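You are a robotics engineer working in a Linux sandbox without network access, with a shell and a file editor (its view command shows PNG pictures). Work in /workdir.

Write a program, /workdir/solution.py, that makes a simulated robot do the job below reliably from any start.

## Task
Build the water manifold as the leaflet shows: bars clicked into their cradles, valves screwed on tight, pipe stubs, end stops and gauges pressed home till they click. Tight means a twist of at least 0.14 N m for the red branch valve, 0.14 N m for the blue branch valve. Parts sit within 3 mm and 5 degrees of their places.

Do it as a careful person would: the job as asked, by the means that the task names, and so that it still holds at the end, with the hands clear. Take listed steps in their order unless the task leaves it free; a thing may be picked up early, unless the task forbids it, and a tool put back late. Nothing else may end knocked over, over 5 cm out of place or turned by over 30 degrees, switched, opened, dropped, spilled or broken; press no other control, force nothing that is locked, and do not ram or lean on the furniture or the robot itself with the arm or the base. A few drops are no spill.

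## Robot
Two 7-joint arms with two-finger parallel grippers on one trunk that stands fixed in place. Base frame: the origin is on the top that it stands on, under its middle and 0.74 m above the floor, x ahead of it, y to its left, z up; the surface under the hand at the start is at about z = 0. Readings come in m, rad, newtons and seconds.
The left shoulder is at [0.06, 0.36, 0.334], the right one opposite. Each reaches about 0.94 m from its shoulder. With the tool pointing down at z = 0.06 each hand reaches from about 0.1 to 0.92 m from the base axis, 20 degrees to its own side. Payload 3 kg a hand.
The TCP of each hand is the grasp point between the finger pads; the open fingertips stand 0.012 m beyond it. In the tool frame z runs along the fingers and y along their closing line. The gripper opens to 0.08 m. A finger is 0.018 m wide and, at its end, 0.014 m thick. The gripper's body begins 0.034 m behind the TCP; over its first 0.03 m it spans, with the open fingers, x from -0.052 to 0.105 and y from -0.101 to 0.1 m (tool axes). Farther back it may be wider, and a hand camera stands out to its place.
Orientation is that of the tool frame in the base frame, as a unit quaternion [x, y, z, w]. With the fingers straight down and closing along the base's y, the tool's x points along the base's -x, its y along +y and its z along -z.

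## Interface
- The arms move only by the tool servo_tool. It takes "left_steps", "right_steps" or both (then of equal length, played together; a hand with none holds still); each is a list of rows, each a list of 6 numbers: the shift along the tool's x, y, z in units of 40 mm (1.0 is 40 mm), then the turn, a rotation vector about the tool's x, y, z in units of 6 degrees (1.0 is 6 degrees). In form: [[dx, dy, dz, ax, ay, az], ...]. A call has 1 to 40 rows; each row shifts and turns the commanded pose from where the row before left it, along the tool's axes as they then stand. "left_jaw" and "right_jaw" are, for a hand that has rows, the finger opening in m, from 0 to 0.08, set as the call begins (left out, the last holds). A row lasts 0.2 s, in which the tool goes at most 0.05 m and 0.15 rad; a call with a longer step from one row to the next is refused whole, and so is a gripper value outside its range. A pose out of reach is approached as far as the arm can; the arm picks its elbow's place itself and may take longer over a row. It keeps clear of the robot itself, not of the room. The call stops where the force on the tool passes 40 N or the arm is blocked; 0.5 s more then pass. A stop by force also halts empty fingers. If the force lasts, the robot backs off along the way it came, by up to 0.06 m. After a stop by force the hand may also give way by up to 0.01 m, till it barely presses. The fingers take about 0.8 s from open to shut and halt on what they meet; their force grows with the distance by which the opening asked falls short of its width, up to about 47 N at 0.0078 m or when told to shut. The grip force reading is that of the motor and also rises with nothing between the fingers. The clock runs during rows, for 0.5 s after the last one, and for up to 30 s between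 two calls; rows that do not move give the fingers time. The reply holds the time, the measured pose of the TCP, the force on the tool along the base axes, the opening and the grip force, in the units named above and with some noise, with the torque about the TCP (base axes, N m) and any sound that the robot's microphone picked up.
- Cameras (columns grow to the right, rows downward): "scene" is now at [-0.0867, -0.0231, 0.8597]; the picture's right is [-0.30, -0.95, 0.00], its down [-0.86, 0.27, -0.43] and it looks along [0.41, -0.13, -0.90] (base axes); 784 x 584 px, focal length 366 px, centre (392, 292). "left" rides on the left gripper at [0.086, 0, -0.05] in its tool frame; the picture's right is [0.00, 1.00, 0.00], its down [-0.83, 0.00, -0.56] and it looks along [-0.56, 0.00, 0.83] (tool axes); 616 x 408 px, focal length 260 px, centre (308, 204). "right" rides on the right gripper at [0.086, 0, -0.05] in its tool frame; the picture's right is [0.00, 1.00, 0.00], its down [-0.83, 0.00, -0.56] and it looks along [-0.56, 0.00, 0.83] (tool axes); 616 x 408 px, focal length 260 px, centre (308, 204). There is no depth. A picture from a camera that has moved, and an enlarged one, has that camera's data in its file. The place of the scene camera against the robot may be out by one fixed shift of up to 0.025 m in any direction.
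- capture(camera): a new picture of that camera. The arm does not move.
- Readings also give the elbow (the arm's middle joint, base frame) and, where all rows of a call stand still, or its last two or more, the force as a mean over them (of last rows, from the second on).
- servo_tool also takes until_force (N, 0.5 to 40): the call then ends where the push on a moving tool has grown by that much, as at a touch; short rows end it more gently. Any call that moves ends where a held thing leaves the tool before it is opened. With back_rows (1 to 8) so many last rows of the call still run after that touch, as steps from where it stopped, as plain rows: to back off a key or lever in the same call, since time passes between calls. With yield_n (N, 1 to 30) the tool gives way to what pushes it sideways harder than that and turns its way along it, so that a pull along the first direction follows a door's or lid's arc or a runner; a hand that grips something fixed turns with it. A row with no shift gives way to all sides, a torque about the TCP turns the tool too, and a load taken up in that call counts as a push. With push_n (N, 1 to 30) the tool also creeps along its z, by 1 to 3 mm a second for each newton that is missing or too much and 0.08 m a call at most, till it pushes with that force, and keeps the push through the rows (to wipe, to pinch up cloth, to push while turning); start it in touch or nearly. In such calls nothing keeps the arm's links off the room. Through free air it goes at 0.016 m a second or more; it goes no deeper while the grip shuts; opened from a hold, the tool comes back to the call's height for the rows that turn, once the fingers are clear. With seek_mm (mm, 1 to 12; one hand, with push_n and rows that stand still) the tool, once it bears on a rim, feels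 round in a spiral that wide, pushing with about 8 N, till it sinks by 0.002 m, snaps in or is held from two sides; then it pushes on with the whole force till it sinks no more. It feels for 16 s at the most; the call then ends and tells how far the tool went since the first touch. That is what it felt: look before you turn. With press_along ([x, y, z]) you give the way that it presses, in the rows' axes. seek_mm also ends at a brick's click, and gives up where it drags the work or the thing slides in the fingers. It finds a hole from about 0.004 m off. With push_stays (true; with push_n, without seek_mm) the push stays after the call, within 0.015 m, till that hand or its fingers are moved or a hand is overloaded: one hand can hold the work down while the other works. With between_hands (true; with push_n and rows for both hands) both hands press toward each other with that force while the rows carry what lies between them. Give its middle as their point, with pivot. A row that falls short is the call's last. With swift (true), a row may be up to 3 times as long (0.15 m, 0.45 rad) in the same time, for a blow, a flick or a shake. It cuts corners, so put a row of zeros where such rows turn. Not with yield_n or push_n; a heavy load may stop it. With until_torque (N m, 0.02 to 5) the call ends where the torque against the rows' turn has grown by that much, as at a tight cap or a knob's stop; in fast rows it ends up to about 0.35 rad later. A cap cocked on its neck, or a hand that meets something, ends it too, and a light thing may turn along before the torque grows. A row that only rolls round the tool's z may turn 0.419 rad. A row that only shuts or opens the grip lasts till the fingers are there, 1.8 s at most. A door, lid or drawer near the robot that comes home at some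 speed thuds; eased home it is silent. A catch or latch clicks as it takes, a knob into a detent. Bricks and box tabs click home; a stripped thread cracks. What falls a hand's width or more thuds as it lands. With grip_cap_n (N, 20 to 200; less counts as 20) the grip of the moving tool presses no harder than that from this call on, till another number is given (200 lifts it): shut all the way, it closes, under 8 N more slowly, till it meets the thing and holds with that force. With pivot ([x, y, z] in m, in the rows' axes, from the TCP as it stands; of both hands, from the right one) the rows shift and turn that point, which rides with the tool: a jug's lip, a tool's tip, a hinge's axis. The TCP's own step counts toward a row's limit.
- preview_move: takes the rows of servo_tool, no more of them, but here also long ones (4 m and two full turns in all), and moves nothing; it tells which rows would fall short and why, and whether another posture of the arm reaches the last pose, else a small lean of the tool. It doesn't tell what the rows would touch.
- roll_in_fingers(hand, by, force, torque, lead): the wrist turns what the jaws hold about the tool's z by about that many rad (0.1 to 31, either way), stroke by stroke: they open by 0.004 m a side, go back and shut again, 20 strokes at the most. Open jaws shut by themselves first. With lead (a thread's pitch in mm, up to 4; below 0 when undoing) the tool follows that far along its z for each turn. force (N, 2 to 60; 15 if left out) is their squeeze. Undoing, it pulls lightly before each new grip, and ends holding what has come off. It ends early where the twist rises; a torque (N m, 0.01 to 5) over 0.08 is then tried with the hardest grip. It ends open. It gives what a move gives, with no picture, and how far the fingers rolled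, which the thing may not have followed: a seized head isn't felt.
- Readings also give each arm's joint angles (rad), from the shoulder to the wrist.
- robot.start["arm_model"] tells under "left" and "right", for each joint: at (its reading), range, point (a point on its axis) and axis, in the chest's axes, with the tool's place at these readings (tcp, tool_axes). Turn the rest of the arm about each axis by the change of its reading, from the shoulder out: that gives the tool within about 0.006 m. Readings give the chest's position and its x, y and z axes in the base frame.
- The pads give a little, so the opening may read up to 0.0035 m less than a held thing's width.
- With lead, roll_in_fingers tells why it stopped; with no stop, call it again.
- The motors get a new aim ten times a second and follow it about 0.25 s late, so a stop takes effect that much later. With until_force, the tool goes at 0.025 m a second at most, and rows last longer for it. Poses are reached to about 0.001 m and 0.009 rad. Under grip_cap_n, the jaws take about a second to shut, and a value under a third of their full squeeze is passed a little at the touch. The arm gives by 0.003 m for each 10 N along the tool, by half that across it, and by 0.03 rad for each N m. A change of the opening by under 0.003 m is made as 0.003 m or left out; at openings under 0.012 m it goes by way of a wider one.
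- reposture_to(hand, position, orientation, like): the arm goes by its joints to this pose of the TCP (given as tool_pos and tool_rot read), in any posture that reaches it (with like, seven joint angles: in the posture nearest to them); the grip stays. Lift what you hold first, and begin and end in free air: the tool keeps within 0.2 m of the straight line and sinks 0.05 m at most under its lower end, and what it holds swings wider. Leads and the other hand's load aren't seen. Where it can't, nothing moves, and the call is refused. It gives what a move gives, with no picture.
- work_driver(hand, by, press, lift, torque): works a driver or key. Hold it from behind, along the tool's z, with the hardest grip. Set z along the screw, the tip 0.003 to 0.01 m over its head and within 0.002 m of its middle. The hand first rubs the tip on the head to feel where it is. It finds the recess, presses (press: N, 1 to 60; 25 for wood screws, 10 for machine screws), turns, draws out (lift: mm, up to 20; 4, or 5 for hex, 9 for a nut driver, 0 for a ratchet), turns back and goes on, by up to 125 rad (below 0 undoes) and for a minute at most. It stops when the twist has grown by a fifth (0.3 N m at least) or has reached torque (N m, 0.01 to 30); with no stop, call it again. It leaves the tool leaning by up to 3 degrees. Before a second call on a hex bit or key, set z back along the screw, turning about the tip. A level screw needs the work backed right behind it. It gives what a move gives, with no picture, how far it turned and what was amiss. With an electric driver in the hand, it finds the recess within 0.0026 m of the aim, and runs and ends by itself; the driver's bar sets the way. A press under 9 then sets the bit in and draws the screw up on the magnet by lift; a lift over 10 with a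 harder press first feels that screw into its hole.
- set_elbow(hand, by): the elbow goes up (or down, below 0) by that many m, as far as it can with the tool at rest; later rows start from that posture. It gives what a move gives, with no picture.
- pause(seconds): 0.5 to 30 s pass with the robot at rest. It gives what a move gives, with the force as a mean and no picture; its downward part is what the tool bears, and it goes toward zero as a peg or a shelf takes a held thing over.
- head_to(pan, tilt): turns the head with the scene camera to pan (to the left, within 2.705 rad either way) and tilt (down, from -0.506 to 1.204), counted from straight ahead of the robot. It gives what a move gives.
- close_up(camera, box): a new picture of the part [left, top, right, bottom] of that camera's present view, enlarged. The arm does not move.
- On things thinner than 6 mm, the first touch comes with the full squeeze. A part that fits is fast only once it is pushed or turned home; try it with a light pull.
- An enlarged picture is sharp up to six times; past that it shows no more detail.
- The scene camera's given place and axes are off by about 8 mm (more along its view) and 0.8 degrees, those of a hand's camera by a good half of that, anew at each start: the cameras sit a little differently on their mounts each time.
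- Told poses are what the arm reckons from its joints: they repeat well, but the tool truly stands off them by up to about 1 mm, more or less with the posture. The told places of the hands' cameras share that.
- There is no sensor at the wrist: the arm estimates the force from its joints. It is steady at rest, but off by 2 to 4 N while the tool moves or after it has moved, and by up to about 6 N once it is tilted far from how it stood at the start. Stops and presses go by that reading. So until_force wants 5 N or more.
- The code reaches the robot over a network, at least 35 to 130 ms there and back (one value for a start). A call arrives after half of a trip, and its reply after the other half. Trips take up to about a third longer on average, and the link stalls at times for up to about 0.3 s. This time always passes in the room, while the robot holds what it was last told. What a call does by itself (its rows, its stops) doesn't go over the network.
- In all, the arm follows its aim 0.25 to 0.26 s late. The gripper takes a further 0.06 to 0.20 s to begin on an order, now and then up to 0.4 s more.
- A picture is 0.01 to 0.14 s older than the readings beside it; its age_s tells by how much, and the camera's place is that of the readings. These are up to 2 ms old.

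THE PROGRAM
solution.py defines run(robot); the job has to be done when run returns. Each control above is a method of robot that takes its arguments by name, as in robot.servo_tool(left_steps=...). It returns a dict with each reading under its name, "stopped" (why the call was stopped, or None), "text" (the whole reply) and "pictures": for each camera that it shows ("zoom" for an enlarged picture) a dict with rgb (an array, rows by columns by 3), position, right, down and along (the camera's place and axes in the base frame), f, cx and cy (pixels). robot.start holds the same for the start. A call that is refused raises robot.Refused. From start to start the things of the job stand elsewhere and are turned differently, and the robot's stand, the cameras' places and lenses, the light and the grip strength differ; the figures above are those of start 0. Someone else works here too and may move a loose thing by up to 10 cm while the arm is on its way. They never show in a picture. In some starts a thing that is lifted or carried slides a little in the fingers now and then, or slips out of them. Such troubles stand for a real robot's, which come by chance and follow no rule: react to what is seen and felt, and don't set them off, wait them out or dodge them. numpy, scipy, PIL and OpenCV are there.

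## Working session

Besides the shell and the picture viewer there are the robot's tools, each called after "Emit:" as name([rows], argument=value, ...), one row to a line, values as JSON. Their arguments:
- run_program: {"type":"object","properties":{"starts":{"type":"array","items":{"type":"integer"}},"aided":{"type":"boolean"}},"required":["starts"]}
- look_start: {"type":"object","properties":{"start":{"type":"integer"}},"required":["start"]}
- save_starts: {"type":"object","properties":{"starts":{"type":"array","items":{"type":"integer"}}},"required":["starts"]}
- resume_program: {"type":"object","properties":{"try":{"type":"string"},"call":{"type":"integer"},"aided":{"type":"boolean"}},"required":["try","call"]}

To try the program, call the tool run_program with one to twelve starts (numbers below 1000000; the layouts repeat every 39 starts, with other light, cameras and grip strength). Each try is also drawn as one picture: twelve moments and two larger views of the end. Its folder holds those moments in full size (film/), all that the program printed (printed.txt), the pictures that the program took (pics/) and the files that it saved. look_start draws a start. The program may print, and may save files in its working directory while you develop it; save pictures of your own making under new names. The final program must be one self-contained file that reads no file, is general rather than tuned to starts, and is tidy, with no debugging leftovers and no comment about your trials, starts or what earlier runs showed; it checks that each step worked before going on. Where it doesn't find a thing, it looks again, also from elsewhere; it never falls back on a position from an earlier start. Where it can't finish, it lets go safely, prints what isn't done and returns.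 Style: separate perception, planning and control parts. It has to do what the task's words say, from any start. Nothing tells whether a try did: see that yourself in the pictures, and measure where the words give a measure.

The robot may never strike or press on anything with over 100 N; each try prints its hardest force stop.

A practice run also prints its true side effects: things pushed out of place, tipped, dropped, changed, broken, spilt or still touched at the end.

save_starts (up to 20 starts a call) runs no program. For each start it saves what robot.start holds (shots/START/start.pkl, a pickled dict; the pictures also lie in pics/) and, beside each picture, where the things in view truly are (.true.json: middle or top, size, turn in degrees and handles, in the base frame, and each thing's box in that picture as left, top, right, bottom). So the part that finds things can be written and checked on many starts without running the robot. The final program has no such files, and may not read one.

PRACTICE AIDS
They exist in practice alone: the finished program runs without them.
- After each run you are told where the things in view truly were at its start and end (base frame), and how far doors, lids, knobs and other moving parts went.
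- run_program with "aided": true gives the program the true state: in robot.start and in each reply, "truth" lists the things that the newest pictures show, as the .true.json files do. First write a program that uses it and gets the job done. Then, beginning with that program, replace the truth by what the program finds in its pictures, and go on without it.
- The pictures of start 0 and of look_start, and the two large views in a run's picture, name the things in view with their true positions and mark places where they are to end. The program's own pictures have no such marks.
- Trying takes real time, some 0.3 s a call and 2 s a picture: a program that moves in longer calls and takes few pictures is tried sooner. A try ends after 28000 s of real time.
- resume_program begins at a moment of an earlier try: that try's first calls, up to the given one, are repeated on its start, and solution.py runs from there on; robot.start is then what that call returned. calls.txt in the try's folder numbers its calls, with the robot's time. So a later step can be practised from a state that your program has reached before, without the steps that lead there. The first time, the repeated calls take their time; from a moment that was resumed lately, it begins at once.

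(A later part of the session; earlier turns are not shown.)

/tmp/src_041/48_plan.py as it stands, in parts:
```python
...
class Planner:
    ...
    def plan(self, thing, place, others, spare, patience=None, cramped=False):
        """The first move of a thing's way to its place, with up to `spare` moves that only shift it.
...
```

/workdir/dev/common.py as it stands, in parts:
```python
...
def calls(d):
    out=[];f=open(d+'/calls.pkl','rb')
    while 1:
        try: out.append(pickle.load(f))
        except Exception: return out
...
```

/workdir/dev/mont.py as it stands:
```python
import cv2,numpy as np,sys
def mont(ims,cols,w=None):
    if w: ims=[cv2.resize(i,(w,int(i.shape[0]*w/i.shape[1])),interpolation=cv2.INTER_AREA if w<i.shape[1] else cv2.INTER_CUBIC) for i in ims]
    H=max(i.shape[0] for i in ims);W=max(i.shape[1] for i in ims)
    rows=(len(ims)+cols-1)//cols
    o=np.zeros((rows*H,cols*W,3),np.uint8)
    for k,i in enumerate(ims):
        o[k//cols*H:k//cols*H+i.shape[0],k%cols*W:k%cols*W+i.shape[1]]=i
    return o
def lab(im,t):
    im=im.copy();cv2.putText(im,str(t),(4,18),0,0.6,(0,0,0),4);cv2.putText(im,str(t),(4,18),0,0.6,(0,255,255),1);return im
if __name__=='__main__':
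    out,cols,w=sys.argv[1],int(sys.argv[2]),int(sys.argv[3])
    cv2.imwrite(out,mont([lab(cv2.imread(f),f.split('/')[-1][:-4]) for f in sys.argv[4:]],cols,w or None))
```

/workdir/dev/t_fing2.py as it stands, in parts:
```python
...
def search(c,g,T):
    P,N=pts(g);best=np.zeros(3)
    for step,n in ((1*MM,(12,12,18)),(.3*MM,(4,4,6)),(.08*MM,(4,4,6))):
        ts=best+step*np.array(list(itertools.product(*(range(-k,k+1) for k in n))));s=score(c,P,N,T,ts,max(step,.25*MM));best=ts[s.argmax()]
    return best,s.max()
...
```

```bash
cd /workdir && grep -n "SCREW\|valve [01]\.\|screwed" runs/041_start56/log.txt | cut -c1-140 | head -12; cat dev/cl.py; python3 dev/cl.py 041 68 900 975 | cut -c1-190
```

```text
53: 452.5 #310 SCREW blue valve [362.5, -230.2, 48.0]
54: 470.0 #326   valve 0.73 [0.6, -0.4, 6.3] [0.0, 0.0, 2.2]
55: 595.6 #420   valve 0.73 [0.5, -0.3, 0.9] [0.0, 0.0, 1.3]
56: 595.6 #420   screwed True 3.17 FINAL YAW 1.3
71: 687.5 #480 SCREW blue valve [362.6, -150.2, 48.0]
72: 697.3 #492   valve 0.72 [-0.0, -0.5, 6.2] [0.0, 0.0, -6.4]
73: 731.0 #517   valve 0.73 [-0.2, -0.3, 6.4] [0.0, 0.0, 0.3]
74: 857.9 #612   valve 0.71 [0.1, -0.4, 1.1] [0.0, 0.0, -17.6]
75: 857.9 #612   screwed True 3.22 FINAL YAW -17.6
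110:1177.8 #859 SCREW blue valve [362.6, -70.2, 48.0]
111:1185.4 #869   valve 0.76 [0.4, -0.2, 6.1] [0.0, 0.0, -0.4]
112:1305.1 #960   valve 0.75 [0.5, -0.4, 0.8] [0.0, 0.0, -0.8]
import sys,pickle,numpy as np
from scipy.spatial.transform import Rotation as R
f=open('/workdir/runs/%s_start%s/calls.pkl'%(sys.argv[1],sys.argv[2]),'rb');a,b=map(int,sys.argv[3:5])
while 1:
    try: n,name,k,r=pickle.load(f)
    except Exception: break
    if a<=n<=b:
        h=k.get('hand') or ('left' if 'left_steps' in k else 'right' if 'right_steps' in k else None)
        if h is None: continue
        Rm=R.from_quat(r[h+'_tool_rot']).as_matrix();rows=np.array(k.get(h+'_steps',[[0]*6]));mv=Rm@rows[:,:3].sum(0)*40
        o={x.split('_')[-1] if 'jaw' in x else x:round(y,3) for x,y in k.items() if isinstance(y,(int,float))}
        print(n,'%.1f'%r['t'],name[:3],'mv',mv.round(1),'rz %.0f'%(rows[:,5].sum()*6),o or '','->',(np.array(r[h+'_tool_pos'])*1e3).round(1),'F',np.round(r.get(h+'_mean force',r[h+'_force']),0),'M',np.round(r[h+'_moment'],2),'w%.1f'%(r[h+'_gripper_width']*1e3),r.get('heard') or '','STOP' if r['stopped'] else '')
901 1283.5 ser mv [  0.1   0.1 -12.9] rz 0 {'until_force': 12} -> [ 269.1 -329.1  122.9] F [-0. -3. -2.] M [ 0.17  0.01 -0.11] w24.4  
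902 1284.7 ser mv [-0. -0. -0.] rz 0  -> [ 269.  -329.1  122.8] F [-0. -3. -2.] M [ 0.17  0.   -0.11] w24.4  
903 1286.1 ser mv [-0. -0. -2.] rz 0  -> [ 269.2 -329.   120.4] F [ 0. -3. -2.] M [0.24 0.15 0.  ] w24.4  
904 1287.7 ser mv [-0. -0. -3.] rz 0  -> [ 269.3 -329.2  117.6] F [-1. -2.  0.] M [0.1  0.22 0.15] w24.4  
905 1289.4 ser mv [-0. -0. -3.] rz 0  -> [ 268.9 -329.3  114.7] F [-1. -3. -1.] M [0.14 0.18 0.06] w24.4  
906 1291.0 ser mv [-0.  0. -3.] rz 0  -> [ 268.4 -329.8  111.5] F [-3. -3. -1.] M [0.11 0.3  0.  ] w24.2  
907 1292.6 ser mv [-0.  0. -3.] rz 0  -> [ 268.4 -329.9  111.5] F [-3. -0.  5.] M [ 0.19  0.34 -0.01] w24.2  
908 1294.0 ser mv [-0.4  0.3 -1.4] rz 0  -> [ 268.4 -329.8  111.5] F [-2. -2.  6.] M [ 0.21  0.36 -0.05] w24.2  
909 1295.4 ser mv [-0.2  0.1 -1. ] rz 0  -> [ 268.4 -329.9  111.5] F [-2. -1.  8.] M [ 0.22  0.37 -0.07] w24.1  
910 1296.8 ser mv [-0.2  0.2 -0.6] rz 0  -> [ 268.4 -329.9  111.5] F [-2. -1.  8.] M [ 0.21  0.39 -0.08] w24.1  
911 1298.2 ser mv [-0.2  0.2 -0.7] rz 0  -> [ 268.4 -329.9  111.5] F [-0. -2. 10.] M [ 0.23  0.38 -0.12] w24.1  
912 1299.6 ser mv [-0.1  0.1  0.6] rz 0  -> [ 268.4 -329.9  111.5] F [-0. -2. 10.] M [ 0.21  0.37 -0.12] w24.1  
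913 1301.0 ser mv [-0.1  0.1  0.6] rz 0  -> [ 268.5 -329.8  111.5] F [-0. -3.  8.] M [ 0.2   0.38 -0.14] w24.1  
914 1302.4 ser mv [-0.  -0.   0.4] rz 0  -> [ 268.5 -329.8  111.5] F [-0. -3.  8.] M [ 0.2   0.37 -0.15] w24.1  
915 1303.8 ser mv [-0.  -0.   0.4] rz 0  -> [ 268.5 -329.8  111.5] F [ 0. -4.  6.] M [ 0.21  0.38 -0.16] w24.1  
916 1305.2 ser mv [0. 0. 0.] rz 0 {'jaw': 0.038} -> [ 268.6 -329.8  111.4] F [-0. -2. -0.] M [0.09 0.3  0.01] w37.1  
917 1306.7 ser mv [-0.1  0.  42. ] rz 0  -> [ 268.1 -328.6  148.7] F [-1. -2. -2.] M [ 0.08  0.03 -0.23] w37.1  
918 1308.9 rep mv [0. 0. 0.] rz 0  -> [ 267.9 -329.6  159.9] F [ 0. -1. -1.] M [-0.07  0.01 -0.23] w37.1  
920 1310.5 ser mv [0. 0. 0.] rz -90  -> [ 268.3 -329.8  160.2] F [ 1. -2. -0.] M [-0.04  0.   -0.07] w37.1  
924 1313.2 ser mv [0. 0. 0.] rz -70  -> [ 268.3 -329.5  160.1] F [-1. -1. -2.] M [-0.12 -0.08 -0.17] w37.1  
928 1315.8 ser mv [0. 0. 0.] rz 34  -> [ 268.  -329.6  159.9] F [-1. -1. -2.] M [-0.02 -0.12 -0.08] w37.1  
929 1318.4 ser mv [  1.   0. -50.] rz -0 {'until_force': 9} -> [ 269.1 -329.5  110.3] F [ 0. -2.  1.] M [0.15 0.12 0.2 ] w37.1  
930 1319.6 ser mv [0. 0. 0.] rz 0  -> [ 269.1 -329.4  110.3] F [ 0. -2.  1.] M [0.14 0.12 0.21] w37.1  
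931 1321.0 ser mv [0. 0. 0.] rz 0 {'grip_cap_n': 28, 'jaw': 0.0} -> [ 268.8 -329.8  110.3] F [-2. -2.  1.] M [ 0.21  0.04 -0.07] w23.9  
932 1323.0 ser mv [-0.3 -0.4  5. ] rz 0  -> [ 269.  -329.8  114.7] F [-1. -2. -3.] M [ 0.17 -0.04 -0.21] w23.9  
933 1323.8 ser mv [0. 0. 0.] rz 5  -> [ 269.4 -330.1  114.7] F [-1. -1. -2.] M [-0.09  0.05 -0.25] w23.9  
934 1325.2 ser mv [-0.  -0.  -2.5] rz 0  -> [ 269.2 -330.1  111.9] F [-0. -2. -1.] M [ 0.   -0.01 -0.16] w23.8  
935 1326.6 ser mv [-0.  -0.  -2.7] rz 0  -> [ 269.6 -330.2  110.4] F [-0. -1.  1.] M [-0.04  0.03 -0.2 ] w23.8  
936 1328.1 ser mv [ 0.   0.1 -2.2] rz 0  -> [ 269.5 -330.4  110.4] F [-1.  1.  6.] M [ 0.01  0.06 -0.2 ] w23.8  
937 1329.5 ser mv [-0.   0.3 -1.1] rz 0  -> [ 269.5 -330.3  110.4] F [-1.  0.  8.] M [-0.01  0.06 -0.2 ] w23.8  
938 1330.9 ser mv [-0.1  0.2 -0.8] rz 0  -> [ 269.3 -330.1  110.3] F [-0. -1.  9.] M [-0.02  0.11 -0.17] w23.8  
939 1332.3 ser mv [-0.   0.1 -0.6] rz 0  -> [ 269.3 -330.1  110.3] F [-0. -1.  9.] M [-0.01  0.1  -0.16] w23.8  
940 1333.7 ser mv [-0.   0.1 -0.6] rz 0  -> [ 269.1 -330.4  110.3] F [-1.  1. 11.] M [-0.19  0.29 -0.1 ] w23.6  
941 1335.1 ser mv [-0.   0.3  0.7] rz 0  -> [ 269.1 -330.3  110.3] F [ 0. -0.  9.] M [-0.21  0.27 -0.1 ] w23.6  
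942 1336.5 ser mv [0.  0.1 0.5] rz 0  -> [ 269.1 -330.3  110.3] F [ 0. -0.  8.] M [-0.21  0.27 -0.11] w23.6  
943 1337.9 ser mv [0.  0.1 0.5] rz 0  -> [ 269.2 -329.7  110.3] F [-1. -3.  7.] M [-0.12  0.17  0.04] w23.6  
944 1339.3 ser mv [0. 0. 0.] rz 0 {'grip_cap_n': 200, 'jaw': 0.036} -> [ 269.1 -329.7  110.4] F [-0. -1.  0.] M [-0.02  0.09  0.03] w35.7  
945 1340.9 ser mv [-0.2  0.  50. ] rz 0  -> [ 269.3 -328.8  156. ] F [-2. -1. -0.] M [-0.15 -0.25 -0.28] w35.7  
946 1341.9 ser mv [0. 0. 0.] rz 31  -> [ 268.4 -328.6  156.2] F [-1. -3. -0.] M [0.22 0.14 0.05] w35.7  
950 1344.7 ser mv [0. 0. 0.] rz -70  -> [ 268.4 -328.9  156.4] F [-0. -3. -2.] M [ 0.1   0.16 -0.16] w35.7  
954 1347.5 ser mv [0. 0. 0.] rz 37  -> [ 268.8 -328.7  155.7] F [ 0. -2. -0.] M [-0.05  0.19 -0.02] w35.7  
955 1350.0 ser mv [  0.2  -0.7 -46.2] rz -0 {'until_force': 9} -> [ 268.8 -329.4  110.6] F [-0. -1.  3.] M [-0.06  0.3  -0.02] w35.7  
956 1351.2 ser mv [ 0. -0.  0.] rz -0  -> [ 268.8 -329.5  110.5] F [-0. -2.  4.] M [-0.09  0.34  0.01] w35.7  
957 1352.2 ser mv [0. 0. 0.] rz 0  -> [ 268.8 -329.5  110.5] F [-0. -2.  4.] M [-0.09  0.33  0.02] w35.7  
958 1353.6 ser mv [0. 0. 0.] rz 0 {'grip_cap_n': 28, 'jaw': 0.0} -> [ 269.  -329.4  110.7] F [-1. -1.  3.] M [-0.18  0.2  -0.07] w23.6  
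959 1355.0 ser mv [-0.  -0.  -1.5] rz 0  -> [ 269.  -329.6  110.7] F [-1. -0.  5.] M [-0.16  0.22 -0.07] w23.6  
960 1356.5 ser mv [ 0.2 -0.2 -0.1] rz 20  -> [ 268.9 -330.   110.4] F [-3.  2.  4.] M [-0.15  0.15 -0.14] w23.0  
961 1357.7 ser mv [-0.2 -0.3 -0.1] rz 20  -> [ 268.9 -330.   110.3] F [-0.  1.  5.] M [-0.08  0.24  0.02] w22.9  
962 1358.9 ser mv [ 0.   0.  -0.1] rz 20  -> [ 268.8 -330.   110.2] F [-1. -0.  3.] M [ 0.12  0.21 -0.09] w22.9  
963 1360.1 ser mv [-0.1  0.  -0.1] rz 20  -> [ 268.8 -330.   110.1] F [-2.  1.  4.] M [-0.03  0.16 -0.06] w22.9  
964 1361.3 ser mv [ 0.   0.  -0.1] rz 20  -> [ 268.8 -329.9  110. ] F [-1. -2.  3.] M [ 0.3   0.07 -0.16] w22.9  
965 1362.5 ser mv [ 0.   0.1 -0.1] rz 20  -> [ 268.9 -329.8  110. ] F [-1. -1.  4.] M [ 0.14  0.21 -0.15] w22.9  
966 1363.9 ser mv [ 0.1  0.1 -0.1] rz 20  -> [ 268.8 -329.8  109.9] F [-1. -2.  2.] M [ 0.01  0.11 -0.13] w22.9  
967 1365.0 ser mv [-0.1  0.  -0.1] rz 20  -> [ 268.9 -329.7  109.8] F [-0. -1.  2.] M [ 0.19  0.16 -0.05] w22.9  
968 1366.4 ser mv [ 0.1  0.1 -0.1] rz 20  -> [ 268.9 -329.7  109.7] F [-1. -1.  2.] M [0.03 0.2  0.  ] w22.9  
969 1367.7 ser mv [ 0.   0.  -0.1] rz 20  -> [ 268.9 -329.7  109.6] F [-2. -3.  2.] M [ 0.15 -0.1  -0.11] w22.9  
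970 1368.8 ser mv [ 0.   0.  -0.1] rz 20  -> [ 269.  -329.7  109.5] F [-1. -0.  3.] M [-0.09  0.11  0.06] w22.9  
971 1369.9 ser mv [0. 0. 0.] rz 0 {'grip_cap_n': 200, 'jaw': 0.036} -> [ 268.4 -329.8  109.3] F [-2. -0.  3.] M [-0.08  0.09 -0.03] w35.6  
972 1371.3 ser mv [0.  0.  2.4] rz 0  -> [ 269.3 -330.3  110.3] F [-1. -1. -0.] M [-0.1  -0.03 -0.2 ] w35.9  
973 1374.3 ser mv [0. 0. 0.] rz -240  -> [ 269.  -330.1  110.6] F [-0. -2. -0.] M [ 0.13 -0.04 -0.1 ] w35.9  
974 1375.7 ser mv [0. 0. 0.] rz 0 {'grip_cap_n': 28, 'jaw': 0.0} -> [ 269.1 -330.   110.5] F [-0. -2. -0.] M [ 0.17 -0.03 -0.1 ] w24.5  
975 1377.1 ser mv [-0.   0.  -1.5] rz 0  -> [ 269.1 -330.1  110.5] F [-1. -1.  2.] M [ 0.19 -0.03 -0.09] w24.5  
```

```bash
cd /workdir && cat dev/t_yaw.py
```

```text
import sys,re,glob
for d in sorted(glob.glob('/workdir/runs/%s_start*'%sys.argv[1])):
    L=open(d+'/log.txt').read().split('\n');out=[];cur=None
    for l in L:
        if 'PLAN' in l and 'valve' in l and ' mount ' in l:
            cur=dict(lean=re.search(r'lean (\[.*?\])',l)[1],h=[],seek=0,v=[],pop=0,n=l.split()[1]);out.append(cur)
        elif 'PLAN' in l: cur=None
        elif cur is not None:
            if ' hold ' in l: cur['h'].append(float(l.rsplit(',',1)[1].strip(' ]')))
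            if 'SEEK' in l: cur['seek']+=1
            if 'pop' in l: cur['pop']+=1
            if ' on: ' in l: cur['F']=l.split(' F ')[1]
            if re.search(r'#\d+\s+valve ',l): cur['v'].append(float(l.rsplit(',',1)[1].strip(' ]')))
            if 'screwed' in l: cur['t']=l.split('screwed')[1].split()[1]
    for c in out:
        if len(sys.argv)<3 or len(c['v'])>2 or c['v'] and abs(c['v'][0])>2: print(d.split('start')[1],c['n'],c['lean'],c['h'],'seek'*c['seek'],'POP'*c['pop'],c.get('F'),'yaws',c['v'],c.get('t'))
    print('   all first',[c['v'][0] for c in out if c['v']])
```

```bash
cd /workdir && for r in 036 037 041; do python3 dev/t_yaw.py $r x | grep -v "all first" | cut -c1-170; done
```

```text
14 #266 [0.0, 0.0] [-1.6, -0.1]   [-0.9, 0.6, 6.9] yaws [-2.8, -2.4] 3.11
14 #944 [0.0, 0.0] [-1.3, -0.8]   [-4.8, -1.8, 9.6] yaws [-2.2, -1.9] 3.17
16 #531 [0.0, 0.0] [-7.3, 1.8]   [-1.0, 1.3, 7.8] yaws [6.6, -0.1, -1.2] 3.11
16 #1311 [15.0, 15.0] [-2.2, -0.4]   [-6.4, -0.9, 13.4] yaws [-2.4, -2.1] 3.17
19 #825 [0.0, 0.0] [0.8, 1.2]   [-2.9, -0.9, 8.0] yaws [2.3, 2.2] 3.06
25 #305 [0.0, 0.0] [-1.0, 0.0]   [-5.0, 1.4, 6.8] yaws [3.5, -0.6, -2.0] 3.11
25 #697 [0.0, 0.0] [-1.1, -0.3] seek  [1.8, 0.1, 5.6] yaws [-2.7, -0.9] 3.17
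25 #1228 [15.0, 15.0] [-0.9, 0.4] seek  [1.1, 1.6, 7.3] yaws [-2.9, -2.7] 3.11
26 #468 [0.0, 0.0] [-4.7, 1.5]   [-4.1, -0.8, 8.8] yaws [3.1, 2.4] 3.17
26 #1018 [0.0, 0.0] [-2.8, 1.0] seek  [0.1, 2.2, 7.4] yaws [3.2, 2.8] 3.17
31 #473 [0.0, 0.0] [0.3, -1.9]   [0.1, -2.3, 12.1] yaws [-2.1, -2.2] 3.11
31 #1228 [0.0, 0.0] [-3.0, 1.3]   [-2.6, 2.1, 6.5] yaws [2.7, 1.1] 3.17
33 #528 [0.0, 0.0] [-2.5, 1.9]   [-1.1, 2.3, 6.2] yaws [2.7, 2.3] 3.11
33 #708 [0.0, 0.0] [-0.7, -0.0]   [1.9, -1.7, 7.0] yaws [-4.0, -7.5, -7.6, -1.5] 3.06
33 #913 [0.0, 0.0] [-1.3, 0.0] seek  [1.1, 2.4, 8.3] yaws [2.9, 0.4] 3.17
33 #1075 [0.0, 0.0] [-0.8, 0.6] seek  [0.7, 0.8, 8.4] yaws [2.1, 1.6] 3.17
33 #1265 [0.0, 0.0] [-1.4, -0.6]   [-6.7, 0.9, 7.6] yaws [4.3, 0.6, -0.6] 3.11
34 #426 [0.0, 0.0] [-1.8, -0.3]   [1.2, -2.7, 8.1] yaws [-2.1, -2.3] 3.06
34 #1127 [0.0, 0.0] [2.9, -0.7]   [-8.2, -1.3, 14.8] yaws [-3.2, -2.9] 3.17
35 #492 [0.0, 0.0] [0.5, 0.7]   [1.1, -1.3, 10.8] yaws [2.5, 2.0] 3.0
35 #680 [0.0, 0.0] [-7.6, 0.6]   [-2.9, 1.3, 11.3] yaws [3.7, 0.1, -3.5] 3.11
35 #871 [0.0, 0.0] [1.0, -2.1] seek  [1.4, 0.3, 8.2] yaws [-7.8, 7.3, 7.5, 5.5] 3.11
35 #1351 [0.0, 0.0] [3.1, 1.2]   [-9.3, -2.5, 17.9] yaws [2.6, 2.7] 3.17
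6 #261 [0.0, 0.0] [0.3, -0.2] seek  [-1.2, 0.7, 7.9] yaws [3.5, 0.8, -2.1] 3.06
6 #945 [0.0, 0.0] [-1.4, -0.2]   [0.1, 5.2, 12.2] yaws [-2.6, -2.8] 3.17
9 #304 [0.0, 0.0] [-5.8, 0.4]   [1.2, -1.9, 9.9] yaws [3.3, 0.3] 3.06
9 #478 [0.0, 0.0] [-4.1, -0.4]   [-2.0, 4.2, 12.0] yaws [3.7, -1.3, -4.2] 3.11
39 #283 [0.0, 0.0] [4.7, 7.9]   [-3.2, -0.1, 11.7] yaws [7.1, 1.3, 1.4] 3.0
39 #475 [0.0, 0.0] [0.2, 0.4]   [-3.8, -2.9, 11.9] yaws [3.2, 2.5] 3.0
39 #645 [0.0, 0.0] [-5.9, 0.5]   [-2.1, 0.9, 9.3] yaws [2.6, 0.4] 3.17
39 #782 [0.0, 0.0] [-3.7, -0.0]   [-2.7, 2.0, 7.0] yaws [-2.6, -3.0] 3.17
39 #972 [0.0, 0.0] [5.9, 1.2]   [-3.2, 3.2, 8.5] yaws [2.6, 2.3] 3.0
39 #1168 [0.0, 0.0] [4.3, -0.1]   [-7.2, -2.1, 11.0] yaws [-2.1, -0.7] 3.06
40 #333 [0.0, 0.0] [0.6, 0.3]   [-1.0, -0.1, 9.5] yaws [3.8, 1.4] 3.17
40 #1041 [0.0, 0.0] [5.3, -3.0] seek  [-0.7, 0.8, 6.3] yaws [-5.8, 0.1, 1.2] 3.17
40 #1256 [0.0, 0.0] [2.6, -1.0]   [1.6, 2.9, 9.3] yaws [-4.8, 0.4, 1.6] 3.17
41 #286 [0.0, 0.0] [-1.9, 0.2] seek  [0.0, -1.6, 7.0] yaws [-2.3, -2.0] 3.17
41 #457 [0.0, 0.0] [-1.2, -0.2] seek  [-0.0, 0.4, 6.3] yaws [-2.6, -2.0] 3.17
41 #647 [0.0, 0.0] [-1.3, -0.1]   [-1.8, -3.5, 9.5] yaws [-3.6, -7.2, -7.0, -2.5] 3.06
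41 #836 [0.0, 0.0] [-0.5, -0.3] seek  [0.5, 2.1, 7.4] yaws [-5.8, -0.0, -2.1] 3.06
41 #1064 [0.0, 0.0] [-1.6, 0.8]   [-4.8, 2.2, 6.8] yaws [3.4, 0.9] 3.06
41 #1269 [0.0, 0.0] [-1.7, 1.0]   [1.7, -2.4, 6.3] yaws [-2.3, -2.2] 3.17
42 #532 [0.0, 0.0] [-3.3, 1.6]   [-5.6, 2.0, 10.1] yaws [2.5, 2.5] 3.0
42 #735 [0.0, 0.0] [4.3, -1.3] seek POP [0.5, -1.0, 6.6] yaws [-20.6, -0.5, -14.6] 3.22
42 #933 [0.0, 0.0] [-3.2, 1.4]   [-1.7, 5.9, 7.8] yaws [2.2, 1.6] 3.11
42 #1327 [15.0, 15.0] [1.4, -0.9] seek  [1.0, 0.7, 7.6] yaws [-2.4, 1.1] 3.11
43 #743 [0.0, 0.0] [13.6, -1.6]   [-3.1, -6.2, 8.3] yaws [-11.3, -7.4, -8.7, -24.1] 3.22
43 #945 [15.0, 15.0] [-0.8, -0.1] seek  [-0.7, -0.0, 8.4] yaws [5.0, -6.7, -7.0, 4.0] 3.11
43 #1484 [0.0, 0.0] [-0.7, 3.3]   [-6.3, 5.6, 17.0] yaws [3.2, 3.0] 3.17
44 #602 [0.0, 0.0] [-1.3, 0.0]   [-1.2, -4.1, 12.5] yaws [-2.8, -1.1] 3.17
44 #942 [0.0, 0.0] [2.0, -3.1]   [-0.0, 3.0, 7.5] yaws [-2.2, -2.2] 3.17
46 #483 [0.0, 0.0] [-2.9, -0.2]   [-0.3, -1.2, 10.0] yaws [2.1, -0.3] 3.17
46 #682 [0.0, 0.0] [-3.8, 0.2] seek  [-1.2, 0.2, 8.2] yaws [4.0, 0.9] 3.17
46 #999 [0.0, 0.0] [-0.9, -1.1]   [-3.1, 2.5, 9.2] yaws [-2.1, -1.9] 3.17
49 #570 [0.0, 0.0] [2.5, -0.1]   [-3.3, 4.0, 13.4] yaws [-4.7, 1.1, 1.5] 3.0
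49 #880 [0.0, 0.0] [-1.9, 0.3]  POP [-3.2, -3.5, 10.9] yaws [-2.1, -2.2] 3.17
49 #1022 [0.0, 0.0] [0.7, -0.1]   [-0.3, 8.4, 7.2] yaws [-7.5, 8.3, 1.5, -6.8] 3.11
49 #1442 [0.0, 0.0] [-6.2, 0.1]   [-4.7, 4.4, 6.6] yaws [2.4, 0.0] 3.0
50 #963 [0.0, 0.0] [0.4, -0.7]   [-3.5, 4.4, 6.1] yaws [-2.3, -1.4] 3.11
50 #1156 [0.0, 0.0] [0.6, 0.8]   [-4.0, 3.4, 6.9] yaws [3.1, 1.2] 3.11
51 #289 [0.0, 0.0] [-3.8, -0.1]   [-2.2, -4.3, 12.5] yaws [3.7, 2.1] 3.17
51 #464 [0.0, 0.0] [-2.4, -0.2]   [-6.6, -4.9, 14.7] yaws [3.7, 1.6] 3.17
51 #632 [0.0, 0.0] [-1.2, -0.6]   [-0.9, -3.4, 8.4] yaws [-2.6, -2.6] 3.06
51 #772 [0.0, 0.0] [0.7, 1.3]   [-2.7, 3.6, 9.7] yaws [2.1, 1.5] 3.17
51 #1129 [0.0, 0.0] [-8.2, -0.8]   [-5.2, 5.0, 9.6] yaws [6.8, 1.5, -1.6] 3.11
54 #334 [0.0, 0.0] [-0.4, 0.1] seek  [-1.2, -1.4, 6.3] yaws [6.5, 1.3, -1.6] 3.11
56 #279 [0.0, 0.0] [0.9, 0.2]   [-3.1, 1.4, 12.2] yaws [2.2, 1.3] 3.17
56 #447 [0.0, 0.0] [3.7, -0.0]   [-2.0, -2.5, 8.7] yaws [-6.4, 0.3, -17.6] 3.22
56 #1032 [0.0, 0.0] [8.7, -0.2]   [-3.0, 4.0, 6.4] yaws [-14.7, 0.1, -0.6] 3.17
56 #1222 [0.0, 0.0] [8.5, -0.1]   [-3.9, 3.8, 7.4] yaws [-14.7, 0.4, 0.1] 3.17
56 #1462 [0.0, 0.0] [-4.9, 0.7] seek  [0.6, 0.5, 7.1] yaws [9.4, 1.1, -1.5] 3.11
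57 #323 [0.0, 0.0] [-1.2, 0.5] seek POP [-2.3, -0.2, 6.5] yaws [-3.7, 1.4, -1.4] 3.06
57 #524 [0.0, 0.0] [0.8, 0.2]   [-2.8, 1.3, 7.5] yaws [2.1, 1.0] 3.17
57 #825 [0.0, 0.0] [-1.7, 1.7] seek  [0.4, 0.3, 8.2] yaws [3.1, 3.8] 3.11
57 #994 [0.0, 0.0] [-7.9, -0.0]   [-3.3, 4.9, 6.2] yaws [4.7, 1.9] 3.17
57 #1194 [15.0, 15.0] [0.6, -3.0]   [-4.8, 1.2, 14.9] yaws [-2.4, -2.1] 3.17
59 #821 [15.0, 15.0] [1.0, -3.2]   [-6.0, 3.1, 9.8] yaws [-3.0, -2.6] 3.17
59 #1228 [0.0, 0.0] [1.0, 0.6]   [1.2, 0.2, 8.1] yaws [2.4, 2.3] 3.06
60 #269 [0.0, 0.0] [3.9, 2.2]   [-8.5, 4.7, 14.9] yaws [2.7, 3.5] 3.06
60 #434 [0.0, 0.0] [0.5, -0.8]   [0.8, -0.6, 6.7] yaws [3.2, -0.2] 3.17
60 #1118 [0.0, 0.0] [-1.1, 0.5]   [-6.4, -1.3, 12.0] yaws [4.5, 1.9] 3.06
61 #520 [0.0, 0.0] [0.9, -2.4] seek  [-1.2, -1.1, 8.1] yaws [-15.4, 1.4, 0.5] 3.17
61 #1074 [0.0, 0.0] [-12.6, 0.0]   [-2.1, 4.7, 8.8] yaws [4.6, 1.4] 3.17
61 #1276 [0.0, 0.0] [1.3, 0.4]   [-0.4, 3.6, 9.7] yaws [2.9, 3.2] 3.0
62 #656 [0.0, 0.0] [2.7, 0.1]  POP [-2.2, -2.8, 6.6] yaws [-3.7, -7.3, -7.3, -2.8] 3.06
62 #858 [15.0, 15.0] [1.0, 0.1]   [0.1, 4.1, 6.5] yaws [2.4, 2.1] 3.17
62 #1235 [0.0, 0.0] [-11.8, 0.3]   [-5.8, 3.0, 12.3] yaws [11.0, 1.1, 1.8] 3.11
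63 #867 [0.0, 0.0] [-2.9, 1.4]   [-7.4, 0.6, 18.9] yaws [2.4, 2.1] 3.11
66 #1170 [0.0, 0.0] [-5.6, 0.2]   [-6.4, 2.1, 6.6] yaws [3.5, 1.2] 3.17
68 #510 [0.0, 0.0] [-6.9, 0.3]   [-7.5, 1.3, 9.4] yaws [3.7, 2.1] 3.0
68 #875 [0.0, 0.0] [-4.5, -0.1]   [-3.5, 2.6, 6.4] yaws [5.6, 2.5, -11.9] 3.17
68 #1232 [0.0, 0.0] [-4.5, 1.1]   [-4.6, 3.1, 9.1] yaws [3.7, 2.1] 3.17
69 #283 [0.0, 0.0] [-3.6, 1.6]   [-2.2, 3.8, 6.3] yaws [2.5, 2.8] 3.0
```

```bash
cd /workdir && cat > dev/t_rs2.py <<'EOF'
from common import *
import re
for d in sorted(glob.glob('/workdir/runs/03[67]_start*')+glob.glob('/workdir/runs/04[1-9]_start*')):
    L=open(d+'/log.txt').read().split('\n');C=None;cur=None
    for l in L:
        if ' SCREW ' in l: cur=[]
        m=re.match(r'\s*[\d.]+ #(\d+)\s+valve ([\d.]+) (\[.*?\]) (\[.*\])',l)
        if m and cur is not None: cur.append((int(m[1]),eval(m[4])[2],eval(m[3])))
        if 'screwed' in l and cur and len(cur)>2:
            C=C or {c[0]:c for c in calls(d)};a,b=cur[-3][0],cur[-2][0];seq=[C[n] for n in range(a,b) if n in C and C[n][1]=='servo_tool']
            h='left' if 'left_steps' in seq[0][2] else 'right';i=[k for k,c in enumerate(seq) if c[2].get('grip_cap_n')==28][0];j=[k for k,c in enumerate(seq) if c[2].get('grip_cap_n')==200][0]
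            F=lambda c:np.array(c[3].get(h+'_mean force',c[3][h+'_force']));z=lambda c:c[3][h+'_tool_pos'][2]*1e3
            zero=F(seq[i+3]);top=max(seq[i+4:j],key=lambda c:F(c)[2])
            print(d[-7:],a,h[0],'yaws',[c[1] for c in cur],'LATE' if cur[-1][1]-cur[-2][1]<-6 else '    ','push',(F(top)-zero).round(1),'abs',F(top)[2].round(1),'z grip %.1f up %.1f half %.1f down %.1f'%(z(seq[i]),z(seq[i+1]),z(seq[i+3]),z(top)),'w %.1f %.1f'%(seq[i][3][h+'_gripper_width']*1e3,top[3][h+'_gripper_width']*1e3),'dM',(np.array(top[3][h+'_moment'])-seq[i+3][3][h+'_moment']).round(2),cur[-3][2],cur[-2][2]);cur=None
EOF
python3 dev/t_rs2.py
```

```text
start16 574 l yaws [6.6, -0.1, -1.2]      push [-2.3  4.4 13. ] abs 10.5 z grip 110.1 up 114.6 half 112.6 down 110.3 w 24.7 24.7 dM [0.12 0.01 0.  ] [0.3, -0.4, 5.9] [0.5, -0.4, 6.1]
start25 361 l yaws [3.5, -0.6, -2.0]      push [-0.2  2.9 12.6] abs 12.7 z grip 109.5 up 115.0 half 112.1 down 109.9 w 24.7 24.7 dM [0.06 0.03 0.09] [-0.3, -0.6, 6.1] [-0.2, -0.4, 6.3]
start33 771 r yaws [-4.0, -7.5, -7.6, -1.5]      push [-3.2 -0.8 13.3] abs 9.4 z grip 110.1 up 111.1 half 111.1 down 111.1 w 23.9 22.9 dM [-0.1   0.12 -0.03] [0.2, 0.3, 6.0] [0.3, 0.3, 5.7]
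start33 1310 l yaws [4.3, 0.6, -0.6]      push [-0.6  3.5 11.9] abs 12.2 z grip 109.9 up 114.7 half 112.3 down 110.0 w 24.8 24.8 dM [0.11 0.13 0.06] [-0.3, -0.2, 6.2] [-0.5, -0.3, 6.1]
start35 722 l yaws [3.7, 0.1, -3.5]      push [-0.7  2.3 12.5] abs 11.2 z grip 109.8 up 114.6 half 112.4 down 110.0 w 24.8 24.8 dM [ 0.04 -0.11 -0.1 ] [0.3, 0.7, 5.0] [-0.0, 0.7, 4.7]
start35 944 l yaws [-7.8, 7.3, 7.5, 5.5]      push [-1.1  3.  11.1] abs 10.1 z grip 110.2 up 114.2 half 112.2 down 110.6 w 23.7 22.9 dM [0.19 0.15 0.1 ] [-0.2, 0.9, 5.1] [-0.2, 0.8, 5.0]
_start6 315 l yaws [3.5, 0.8, -2.1]      push [-0.   2.1 11.4] abs 8.6 z grip 109.9 up 115.0 half 112.0 down 109.9 w 24.7 24.7 dM [0.08 0.33 0.04] [0.5, 0.1, 5.7] [0.6, -0.0, 5.7]
_start9 528 l yaws [3.7, -1.3, -4.2]      push [-1.   0.9 11.7] abs 10.3 z grip 109.7 up 114.4 half 112.2 down 110.1 w 24.8 24.8 dM [ 0.03 -0.08  0.05] [-0.4, -0.3, 6.4] [-0.5, -0.0, 6.2]
start39 332 l yaws [7.1, 1.3, 1.4]      push [-1.   1.2 11.2] abs 10.6 z grip 110.2 up 114.8 half 112.5 down 110.2 w 24.6 24.6 dM [ 0.04  0.01 -0.02] [-0.3, 0.3, 6.6] [-0.3, 0.3, 6.6]
start40 1090 l yaws [-5.8, 0.1, 1.2]      push [-1.5  2.2 10.7] abs 11.8 z grip 110.2 up 115.0 half 112.3 down 110.3 w 24.6 24.6 dM [-0.03  0.    0.07] [-0.9, -0.4, 6.1] [-0.6, -0.6, 5.9]
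start40 1307 l yaws [-4.8, 0.4, 1.6]      push [-1.2  2.4 11.5] abs 9.3 z grip 109.9 up 114.5 half 112.6 down 110.1 w 24.6 24.6 dM [ 0.01  0.   -0.06] [-0.6, -0.3, 5.8] [-0.5, -0.6, 5.9]
start41 719 r yaws [-3.6, -7.2, -7.0, -2.5]      push [-1.9 -2.8 12.1] abs 13.6 z grip 110.2 up 110.3 half 110.9 down 110.8 w 23.8 23.0 dM [-0.1   0.15 -0.02] [-0.2, -0.4, 5.4] [-0.3, -0.5, 5.4]
start41 896 l yaws [-5.8, -0.0, -2.1]      push [-0.3  1.9 12. ] abs 11.8 z grip 110.2 up 110.3 half 112.1 down 110.5 w 24.7 24.7 dM [ 0.05 -0.04  0.03] [-0.5, 0.2, 5.0] [-0.4, -0.2, 5.3]
start42 786 r yaws [-20.6, -0.5, -14.6] LATE push [-3.8 -1.1 10.9] abs 8.9 z grip 110.2 up 111.1 half 112.0 down 111.2 w 24.6 24.6 dM [ 0.04  0.05 -0.1 ] [0.7, -0.1, 5.9] [0.4, -0.1, 5.7]
start43 821 r yaws [-11.3, -7.4, -8.7, -24.1] LATE push [ 0.4 -2.3 12.3] abs 10.8 z grip 110.5 up 110.8 half 111.8 down 111.0 w 23.9 22.8 dM [-0.2  -0.01 -0.07] [-0.2, 0.0, 6.2] [-0.0, -0.1, 6.9]
start43 1026 r yaws [5.0, -6.7, -7.0, 4.0]      push [-1.1 -2.  12.8] abs 7.0 z grip 110.6 up 110.7 half 110.8 down 110.7 w 23.6 23.2 dM [-0.07  0.07  0.  ] [-0.7, -0.1, 6.7] [-0.9, 0.1, 6.6]
start49 621 l yaws [-4.7, 1.1, 1.5]      push [-0.3  0.7 12.4] abs 11.2 z grip 110.0 up 114.6 half 112.4 down 110.1 w 24.7 24.7 dM [0.14 0.   0.01] [0.5, -0.7, 6.1] [0.2, -0.6, 5.7]
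start49 1099 l yaws [-7.5, 8.3, 1.5, -6.8] LATE push [-0.1  1.7 11.8] abs 10.2 z grip 110.1 up 114.5 half 112.3 down 109.8 w 23.9 23.8 dM [-0.04  0.08  0.09] [-0.3, -0.3, 5.8] [-0.3, -0.0, 5.7]
start51 1175 l yaws [6.8, 1.5, -1.6]      push [-1.   4.6 11.5] abs 10.4 z grip 109.6 up 114.7 half 112.3 down 109.8 w 24.8 24.8 dM [-0.05  0.15 -0.01] [-0.7, 0.2, 6.8] [-0.4, 0.2, 6.6]
start54 379 r yaws [6.5, 1.3, -1.6]      push [-2.7 -1.  12.9] abs 11.4 z grip 110.1 up 114.7 half 111.6 down 110.3 w 24.8 24.8 dM [-0.21  0.13 -0.07] [0.1, -0.3, 6.1] [0.1, -0.3, 6.0]
start56 492 r yaws [-6.4, 0.3, -17.6] LATE push [-1.7 -1.6 13. ] abs 13.2 z grip 110.2 up 110.9 half 112.0 down 110.6 w 24.7 24.7 dM [-0.01  0.06 -0.02] [-0.0, -0.5, 6.2] [-0.2, -0.3, 6.4]
start56 1081 l yaws [-14.7, 0.1, -0.6]      push [-0.8  2.5 11.1] abs 9.7 z grip 109.9 up 110.0 half 112.2 down 110.0 w 24.7 24.7 dM [0.23 0.12 0.02] [-0.0, -0.3, 6.1] [0.1, -0.2, 6.1]
start56 1269 l yaws [-14.7, 0.4, 0.1]      push [-2.   0.8 10.6] abs 9.0 z grip 110.1 up 110.2 half 112.8 down 110.7 w 24.7 24.7 dM [0.05 0.07 0.06] [-0.1, -0.2, 6.4] [-0.1, -0.2, 6.5]
start56 1509 l yaws [9.4, 1.1, -1.5]      push [ 0.4  1.1 12.2] abs 11.0 z grip 109.6 up 114.5 half 112.4 down 110.2 w 24.7 24.7 dM [0.11 0.13 0.06] [-0.2, -0.2, 6.3] [-0.0, -0.2, 6.3]
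start57 376 l yaws [-3.7, 1.4, -1.4]      push [-0.8  1.  11.5] abs 9.4 z grip 109.7 up 109.7 half 112.6 down 110.0 w 24.6 24.6 dM [ 0.16 -0.06  0.01] [-0.5, -0.2, 5.0] [-0.4, -0.4, 5.2]
start61 572 l yaws [-15.4, 1.4, 0.5]      push [-0.3  2.7 11.1] abs 11.2 z grip 110.0 up 110.0 half 112.6 down 110.3 w 24.8 24.8 dM [ 0.07  0.04 -0.01] [0.4, 0.8, 5.2] [0.2, 0.7, 5.0]
start62 724 r yaws [-3.7, -7.3, -7.3, -2.8]      push [-1.3 -0.1 11.7] abs 8.8 z grip 110.9 up 113.4 half 111.8 down 110.9 w 24.0 22.8 dM [-0.07  0.12  0.1 ] [-0.2, -0.3, 7.1] [0.1, -0.1, 7.5]
start62 1281 l yaws [11.0, 1.1, 1.8]      push [-0.7  1.3 12.8] abs 11.6 z grip 109.5 up 115.2 half 112.6 down 110.1 w 24.7 24.7 dM [0.07 0.16 0.04] [-0.3, -0.7, 5.9] [0.2, -0.7, 6.2]
start68 927 l yaws [5.6, 2.5, -11.9] LATE push [-0.3  2.1 12.2] abs 10.8 z grip 110.3 up 114.7 half 111.9 down 110.3 w 23.9 23.6 dM [-0.19  0.3   0.06] [-1.0, -0.1, 6.0] [-0.7, -0.3, 6.3]
```

```bash
cd /workdir && cat > dev/t_slips.py <<'EOF'
from common import *
import re
n=0
for d in sorted(glob.glob('/workdir/runs/03[3-7]_start*')+glob.glob('/workdir/runs/04[1-9]_start*')):
    if not os.path.exists(d+'/log.txt'): continue
    L=open(d+'/log.txt').read().split('\n');board=None;plan=None;n+=1
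    for k,l in enumerate(L):
        if ' survey ' in l: board=np.array(eval(re.search(r'board (\[.*?\])',l)[1]))
        if ' PLAN ' in l and 'NONE' not in l: plan=re.search(r's (left|right) (\w+) (.*?) (\[.*?\])',l)
        if 'SETBACK' in l and ('slipped' in l or 'left the tool' in l):
            st=[x for x in L[max(k-3,0):k] if 'pos' in x];pos=np.array(eval(re.search(r'pos (\[.*?\])',st[-1])[1])) if st else None
            new=None
            for x in L[k:k+14]:
                m=re.search(r"\('%s', (\[.*?\])"%plan[3],x.split('gone')[0])
                if m and ('update new' in x or 'STRAYS' in x): new=np.array(eval(m[1]));break
            p0=np.array(eval(plan[4]))
            print(d[-11:],plan[2],plan[3].ljust(16),'from',(p0-board)[:2].round(),'noticed at',pos is not None and (pos-board).round(),'landed',new is not None and (new-board).round(),new is not None and 'ON BOARD'*int(abs(new-board)[0]<95 and abs(new-board)[1]<155))
print(n)
EOF
python3 dev/t_slips.py | cut -c1-170
```

```text
033_start13 carry blue bar         from [ -99. -411.] noticed at [ -99. -411.   86.] landed [-100. -412.   14.] 
033_start13 carry blue bar         from [ -99. -432.] noticed at [ -99. -432.   69.] landed [-100. -432.   14.] 
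033_start15 carry blue bar         from [ 143. -576.] noticed at [ 143. -576.   60.] landed [ 144. -577.   14.] 
033_start15 carry red valve        from [243. 564.] noticed at [223. 539.  87.] landed [220. 561.  18.] 
033_start15 carry blue bar         from [ 145. -577.] noticed at [ 145. -577.   85.] landed [ 146. -631.   20.] 
033_start21 mount blue valve       from [-136. -268.] noticed at [   8. -357.  132.] landed [  31. -403.   14.] 
/033_start6 mount red valve        from [228. 562.] noticed at [218. 309. 135.] landed [230. 357.  29.] 
/033_start6 carry blue bar         from [   6. -577.] noticed at [   7. -578.   60.] landed [   6. -578.   14.] 
/033_start6 carry blue bar         from [ -34. -578.] noticed at [ -34. -577.   85.] landed [ -34. -577.   14.] 
034_start25 carry blue bar         from [-141. -479.] noticed at [-161. -492.   81.] landed [-138. -478.   20.] 
034_start25 carry blue valve       from [ 189. -438.] noticed at [ 220. -464.  148.] landed [ 226. -455.   14.] 
034_start35 mount red bar          from [-200.  303.] noticed at [-199.  342.   70.] landed [-199.  302.   20.] 
034_start35 mount red valve        from [243. 559.] noticed at [244. 561. 127.] landed [232. 630.  14.] 
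034_start35 carry red valve        from [232. 630.] noticed at [245. 563.  66.] landed [220. 574.  18.] 
035_start16 mount red valve        from [  6. 264.] noticed at [ 10. 266. 112.] landed [ -7. 218.  14.] 
035_start16 mount red valve        from [247. 543.] noticed at [245. 546. 126.] landed [252. 614.  14.] 
035_start16 carry red valve        from [ -7. 218.] noticed at [ -6. 219. 150.] landed [-34. 196.  14.] 
035_start16 mount gauge            from [174. 232.] noticed at [174. 232.  99.] landed [174. 233.  20.] 
035_start21 mount blue bar         from [ -83. -307.] noticed at [ -84. -309.   75.] landed [ -86. -308.   20.] 
035_start21 mount red valve        from [ 224. -567.] noticed at [ 222. -565.  207.] landed [ 221. -568.   29.] 
035_start30 mount red bar          from [-143.  306.] noticed at [-142.  307.   85.] landed [-146.  308.   20.] 
035_start30 carry red valve        from [260. 359.] noticed at [228. 354.  74.] landed [250. 358.  14.] 
035_start30 mount red long stub    from [ 12. 420.] noticed at [ 11. 419. 165.] landed [ 12. 420.  55.] 
035_start31 carry red valve        from [ 78. 458.] noticed at [132. 458.  90.] landed [107. 478.  14.] 
/035_start6 mount blue valve       from [228. 564.] noticed at [226. 566. 128.] landed False False
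/035_start6 mount end stop         from [ 171. -160.] noticed at [ 163. -153.  213.] landed [ 213. -166.   12.] 
/035_start6 mount end stop         from [ 233. -237.] noticed at [ 232. -237.   78.] landed [ 233. -201.   12.] 
/035_start6 mount end stop         from [ 236. -198.] noticed at [ 235. -199.   87.] landed [ 246. -222.   12.] 
036_start19 mount red valve        from [ 19. 264.] noticed at [ 23. 264. 103.] landed [ 24. 264.  29.] 
036_start25 mount red valve        from [-116.  382.] noticed at [-119.  385.  114.] landed [-117.  383.   29.] 
036_start31 carry blue valve       from [ -74. -577.] noticed at [ -91. -549.   79.] landed [-105. -520.   14.] 
036_start31 carry red valve        from [-57. 206.] noticed at [212. 415. 198.] landed [234. 414.  18.] 
036_start31 mount end stop         from [ 155. -228.] noticed at [ 155. -229.   87.] landed [ 152. -252.   12.] 
036_start33 mount blue bar         from [ 165. -512.] noticed at [ 165. -512.   84.] landed [ 165. -511.   20.] 
036_start33 mount gauge            from [  27. -446.] noticed at [  28. -445.  100.] landed [  28. -444.   20.] 
036_start35 mount red valve        from [-31. 284.] noticed at [-28. 286. 127.] landed [  1. 234.  14.] 
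036_start35 mount red valve        from [-135. -542.] noticed at [ -33. -532.  273.] landed [  35. -571.   14.] 
036_start35 mount red short stub   from [ 70. 220.] noticed at [ 69. 220. 123.] landed [ 70. 221.  40.] 
/036_start6 mount blue valve       from [208. 564.] noticed at [205. 566. 128.] landed False False
/036_start6 mount blue valve       from [209. 564.] noticed at [206. 566. 121.] landed [146. 590.  14.] 
/036_start6 mount red short stub   from [ 65. 364.] noticed at [ 63. 365. 120.] landed [ 64. 365.  40.] 
/036_start6 mount end stop         from [163. 197.] noticed at [149. 182. 156.] landed [154. 187.  12.] 
/036_start9 carry red valve        from [ 22. 526.] noticed at [-101.  320.   39.] landed [-107.  325.   14.] 
037_start42 carry blue bar         from [-176. -358.] noticed at [ -98. -403.   72.] landed [-127. -404.   20.] 
037_start42 carry blue valve       from [-135. -534.] noticed at [-167. -530.   62.] landed [-140. -533.   14.] 
037_start42 mount blue valve       from [-135. -535.] noticed at [-132. -533.  118.] landed [ -74. -533.   18.] 
037_start42 mount red short stub   from [ 87. 288.] noticed at [ 87. 288. 120.] landed [ 88. 288.  40.] 
037_start42 mount end stop         from [162. 337.] noticed at [162. 336.  69.] landed [162. 338.  12.] 
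037_start43 carry blue valve       from [  -4. -344.] noticed at [ -16. -315.   72.] landed [ -13. -337.   14.] 
037_start43 carry blue valve       from [ 204. -578.] noticed at [ 211. -568.   89.] landed [ 204. -669.   14.] 
037_start43 mount blue short stub  from [  68. -271.] noticed at [  68. -269.  128.] landed [  68. -270.   40.] 
037_start43 mount blue short stub  from [  68. -270.] noticed at [  66. -270.  114.] landed False False
037_start43 mount blue long stub   from [  74. -389.] noticed at [  72. -390.  158.] landed [  66. -402.   55.] 
037_start43 mount end stop         from [ 164. -320.] noticed at [-27. -91. 232.] landed [  69. -207.   12.] 
037_start44 carry blue valve       from [186. 290.] noticed at [189. 291. 169.] landed [183. 287.  14.] 
037_start44 mount blue long stub   from [  75. -352.] noticed at [  75. -351.  141.] landed [  75. -352.   55.] 
037_start49 carry blue valve       from [ 262. -267.] noticed at [   8. -526.  128.] landed [ -53. -457.   18.] 
037_start49 mount blue valve       from [-113. -538.] noticed at [-118. -538.  112.] landed [ -57. -547.   14.] 
037_start49 carry blue valve       from [-134. -537.] noticed at [-101. -541.   83.] landed [-120. -540.   14.] 
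037_start49 mount blue valve       from [-114. -539.] noticed at [114. -34. 227.] landed [182. 103.  14.] 
037_start49 mount end stop         from [ 170. -226.] noticed at [ 170. -226.  128.] landed [ 172. -228.   12.] 
037_start49 mount end stop         from [132. 454.] noticed at [127. 258. 166.] landed [ 78. 337.  12.] 
037_start50 carry blue valve       from [ -21. -575.] noticed at [ -27. -554.  272.] landed [ 188. -637.   14.] 
037_start50 mount red short stub   from [ 71. 280.] noticed at [ 71. 280. 117.] landed [ 70. 279.  40.] 
041_start54 mount red bar          from [-82. 307.] noticed at [-82. 288.  88.] landed [-78. 306.  20.] 
041_start54 carry red valve        from [223.   9.] noticed at [223.  13. 124.] landed [226.  11.  14.] 
041_start54 mount end stop         from [124. 452.] noticed at [123. 452.  66.] landed [123. 452.  12.] 
041_start56 mount blue valve       from [ 125. -530.] noticed at [ 125. -526.  112.] landed False False
041_start56 mount blue valve       from [ 123. -523.] noticed at [156. -51. 176.] landed False False
041_start56 carry red valve        from [188. 225.] noticed at [190. 258.  64.] landed [188. 230.  14.] 
041_start56 carry red valve        from [204. 569.] noticed at [221. 570.  97.] landed [236. 561.  14.] 
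041_start61 carry red valve        from [241. 379.] noticed at [270. 410.  93.] landed [209. 458.  14.] 
041_start61 mount blue short stub  from [  56. -282.] noticed at [ 77. -71. 202.] landed [216. -49.   8.] 
041_start62 mount red long stub    from [ 87. 394.] noticed at [ 88. 393. 153.] landed [ 87. 394.  55.] 
70
```

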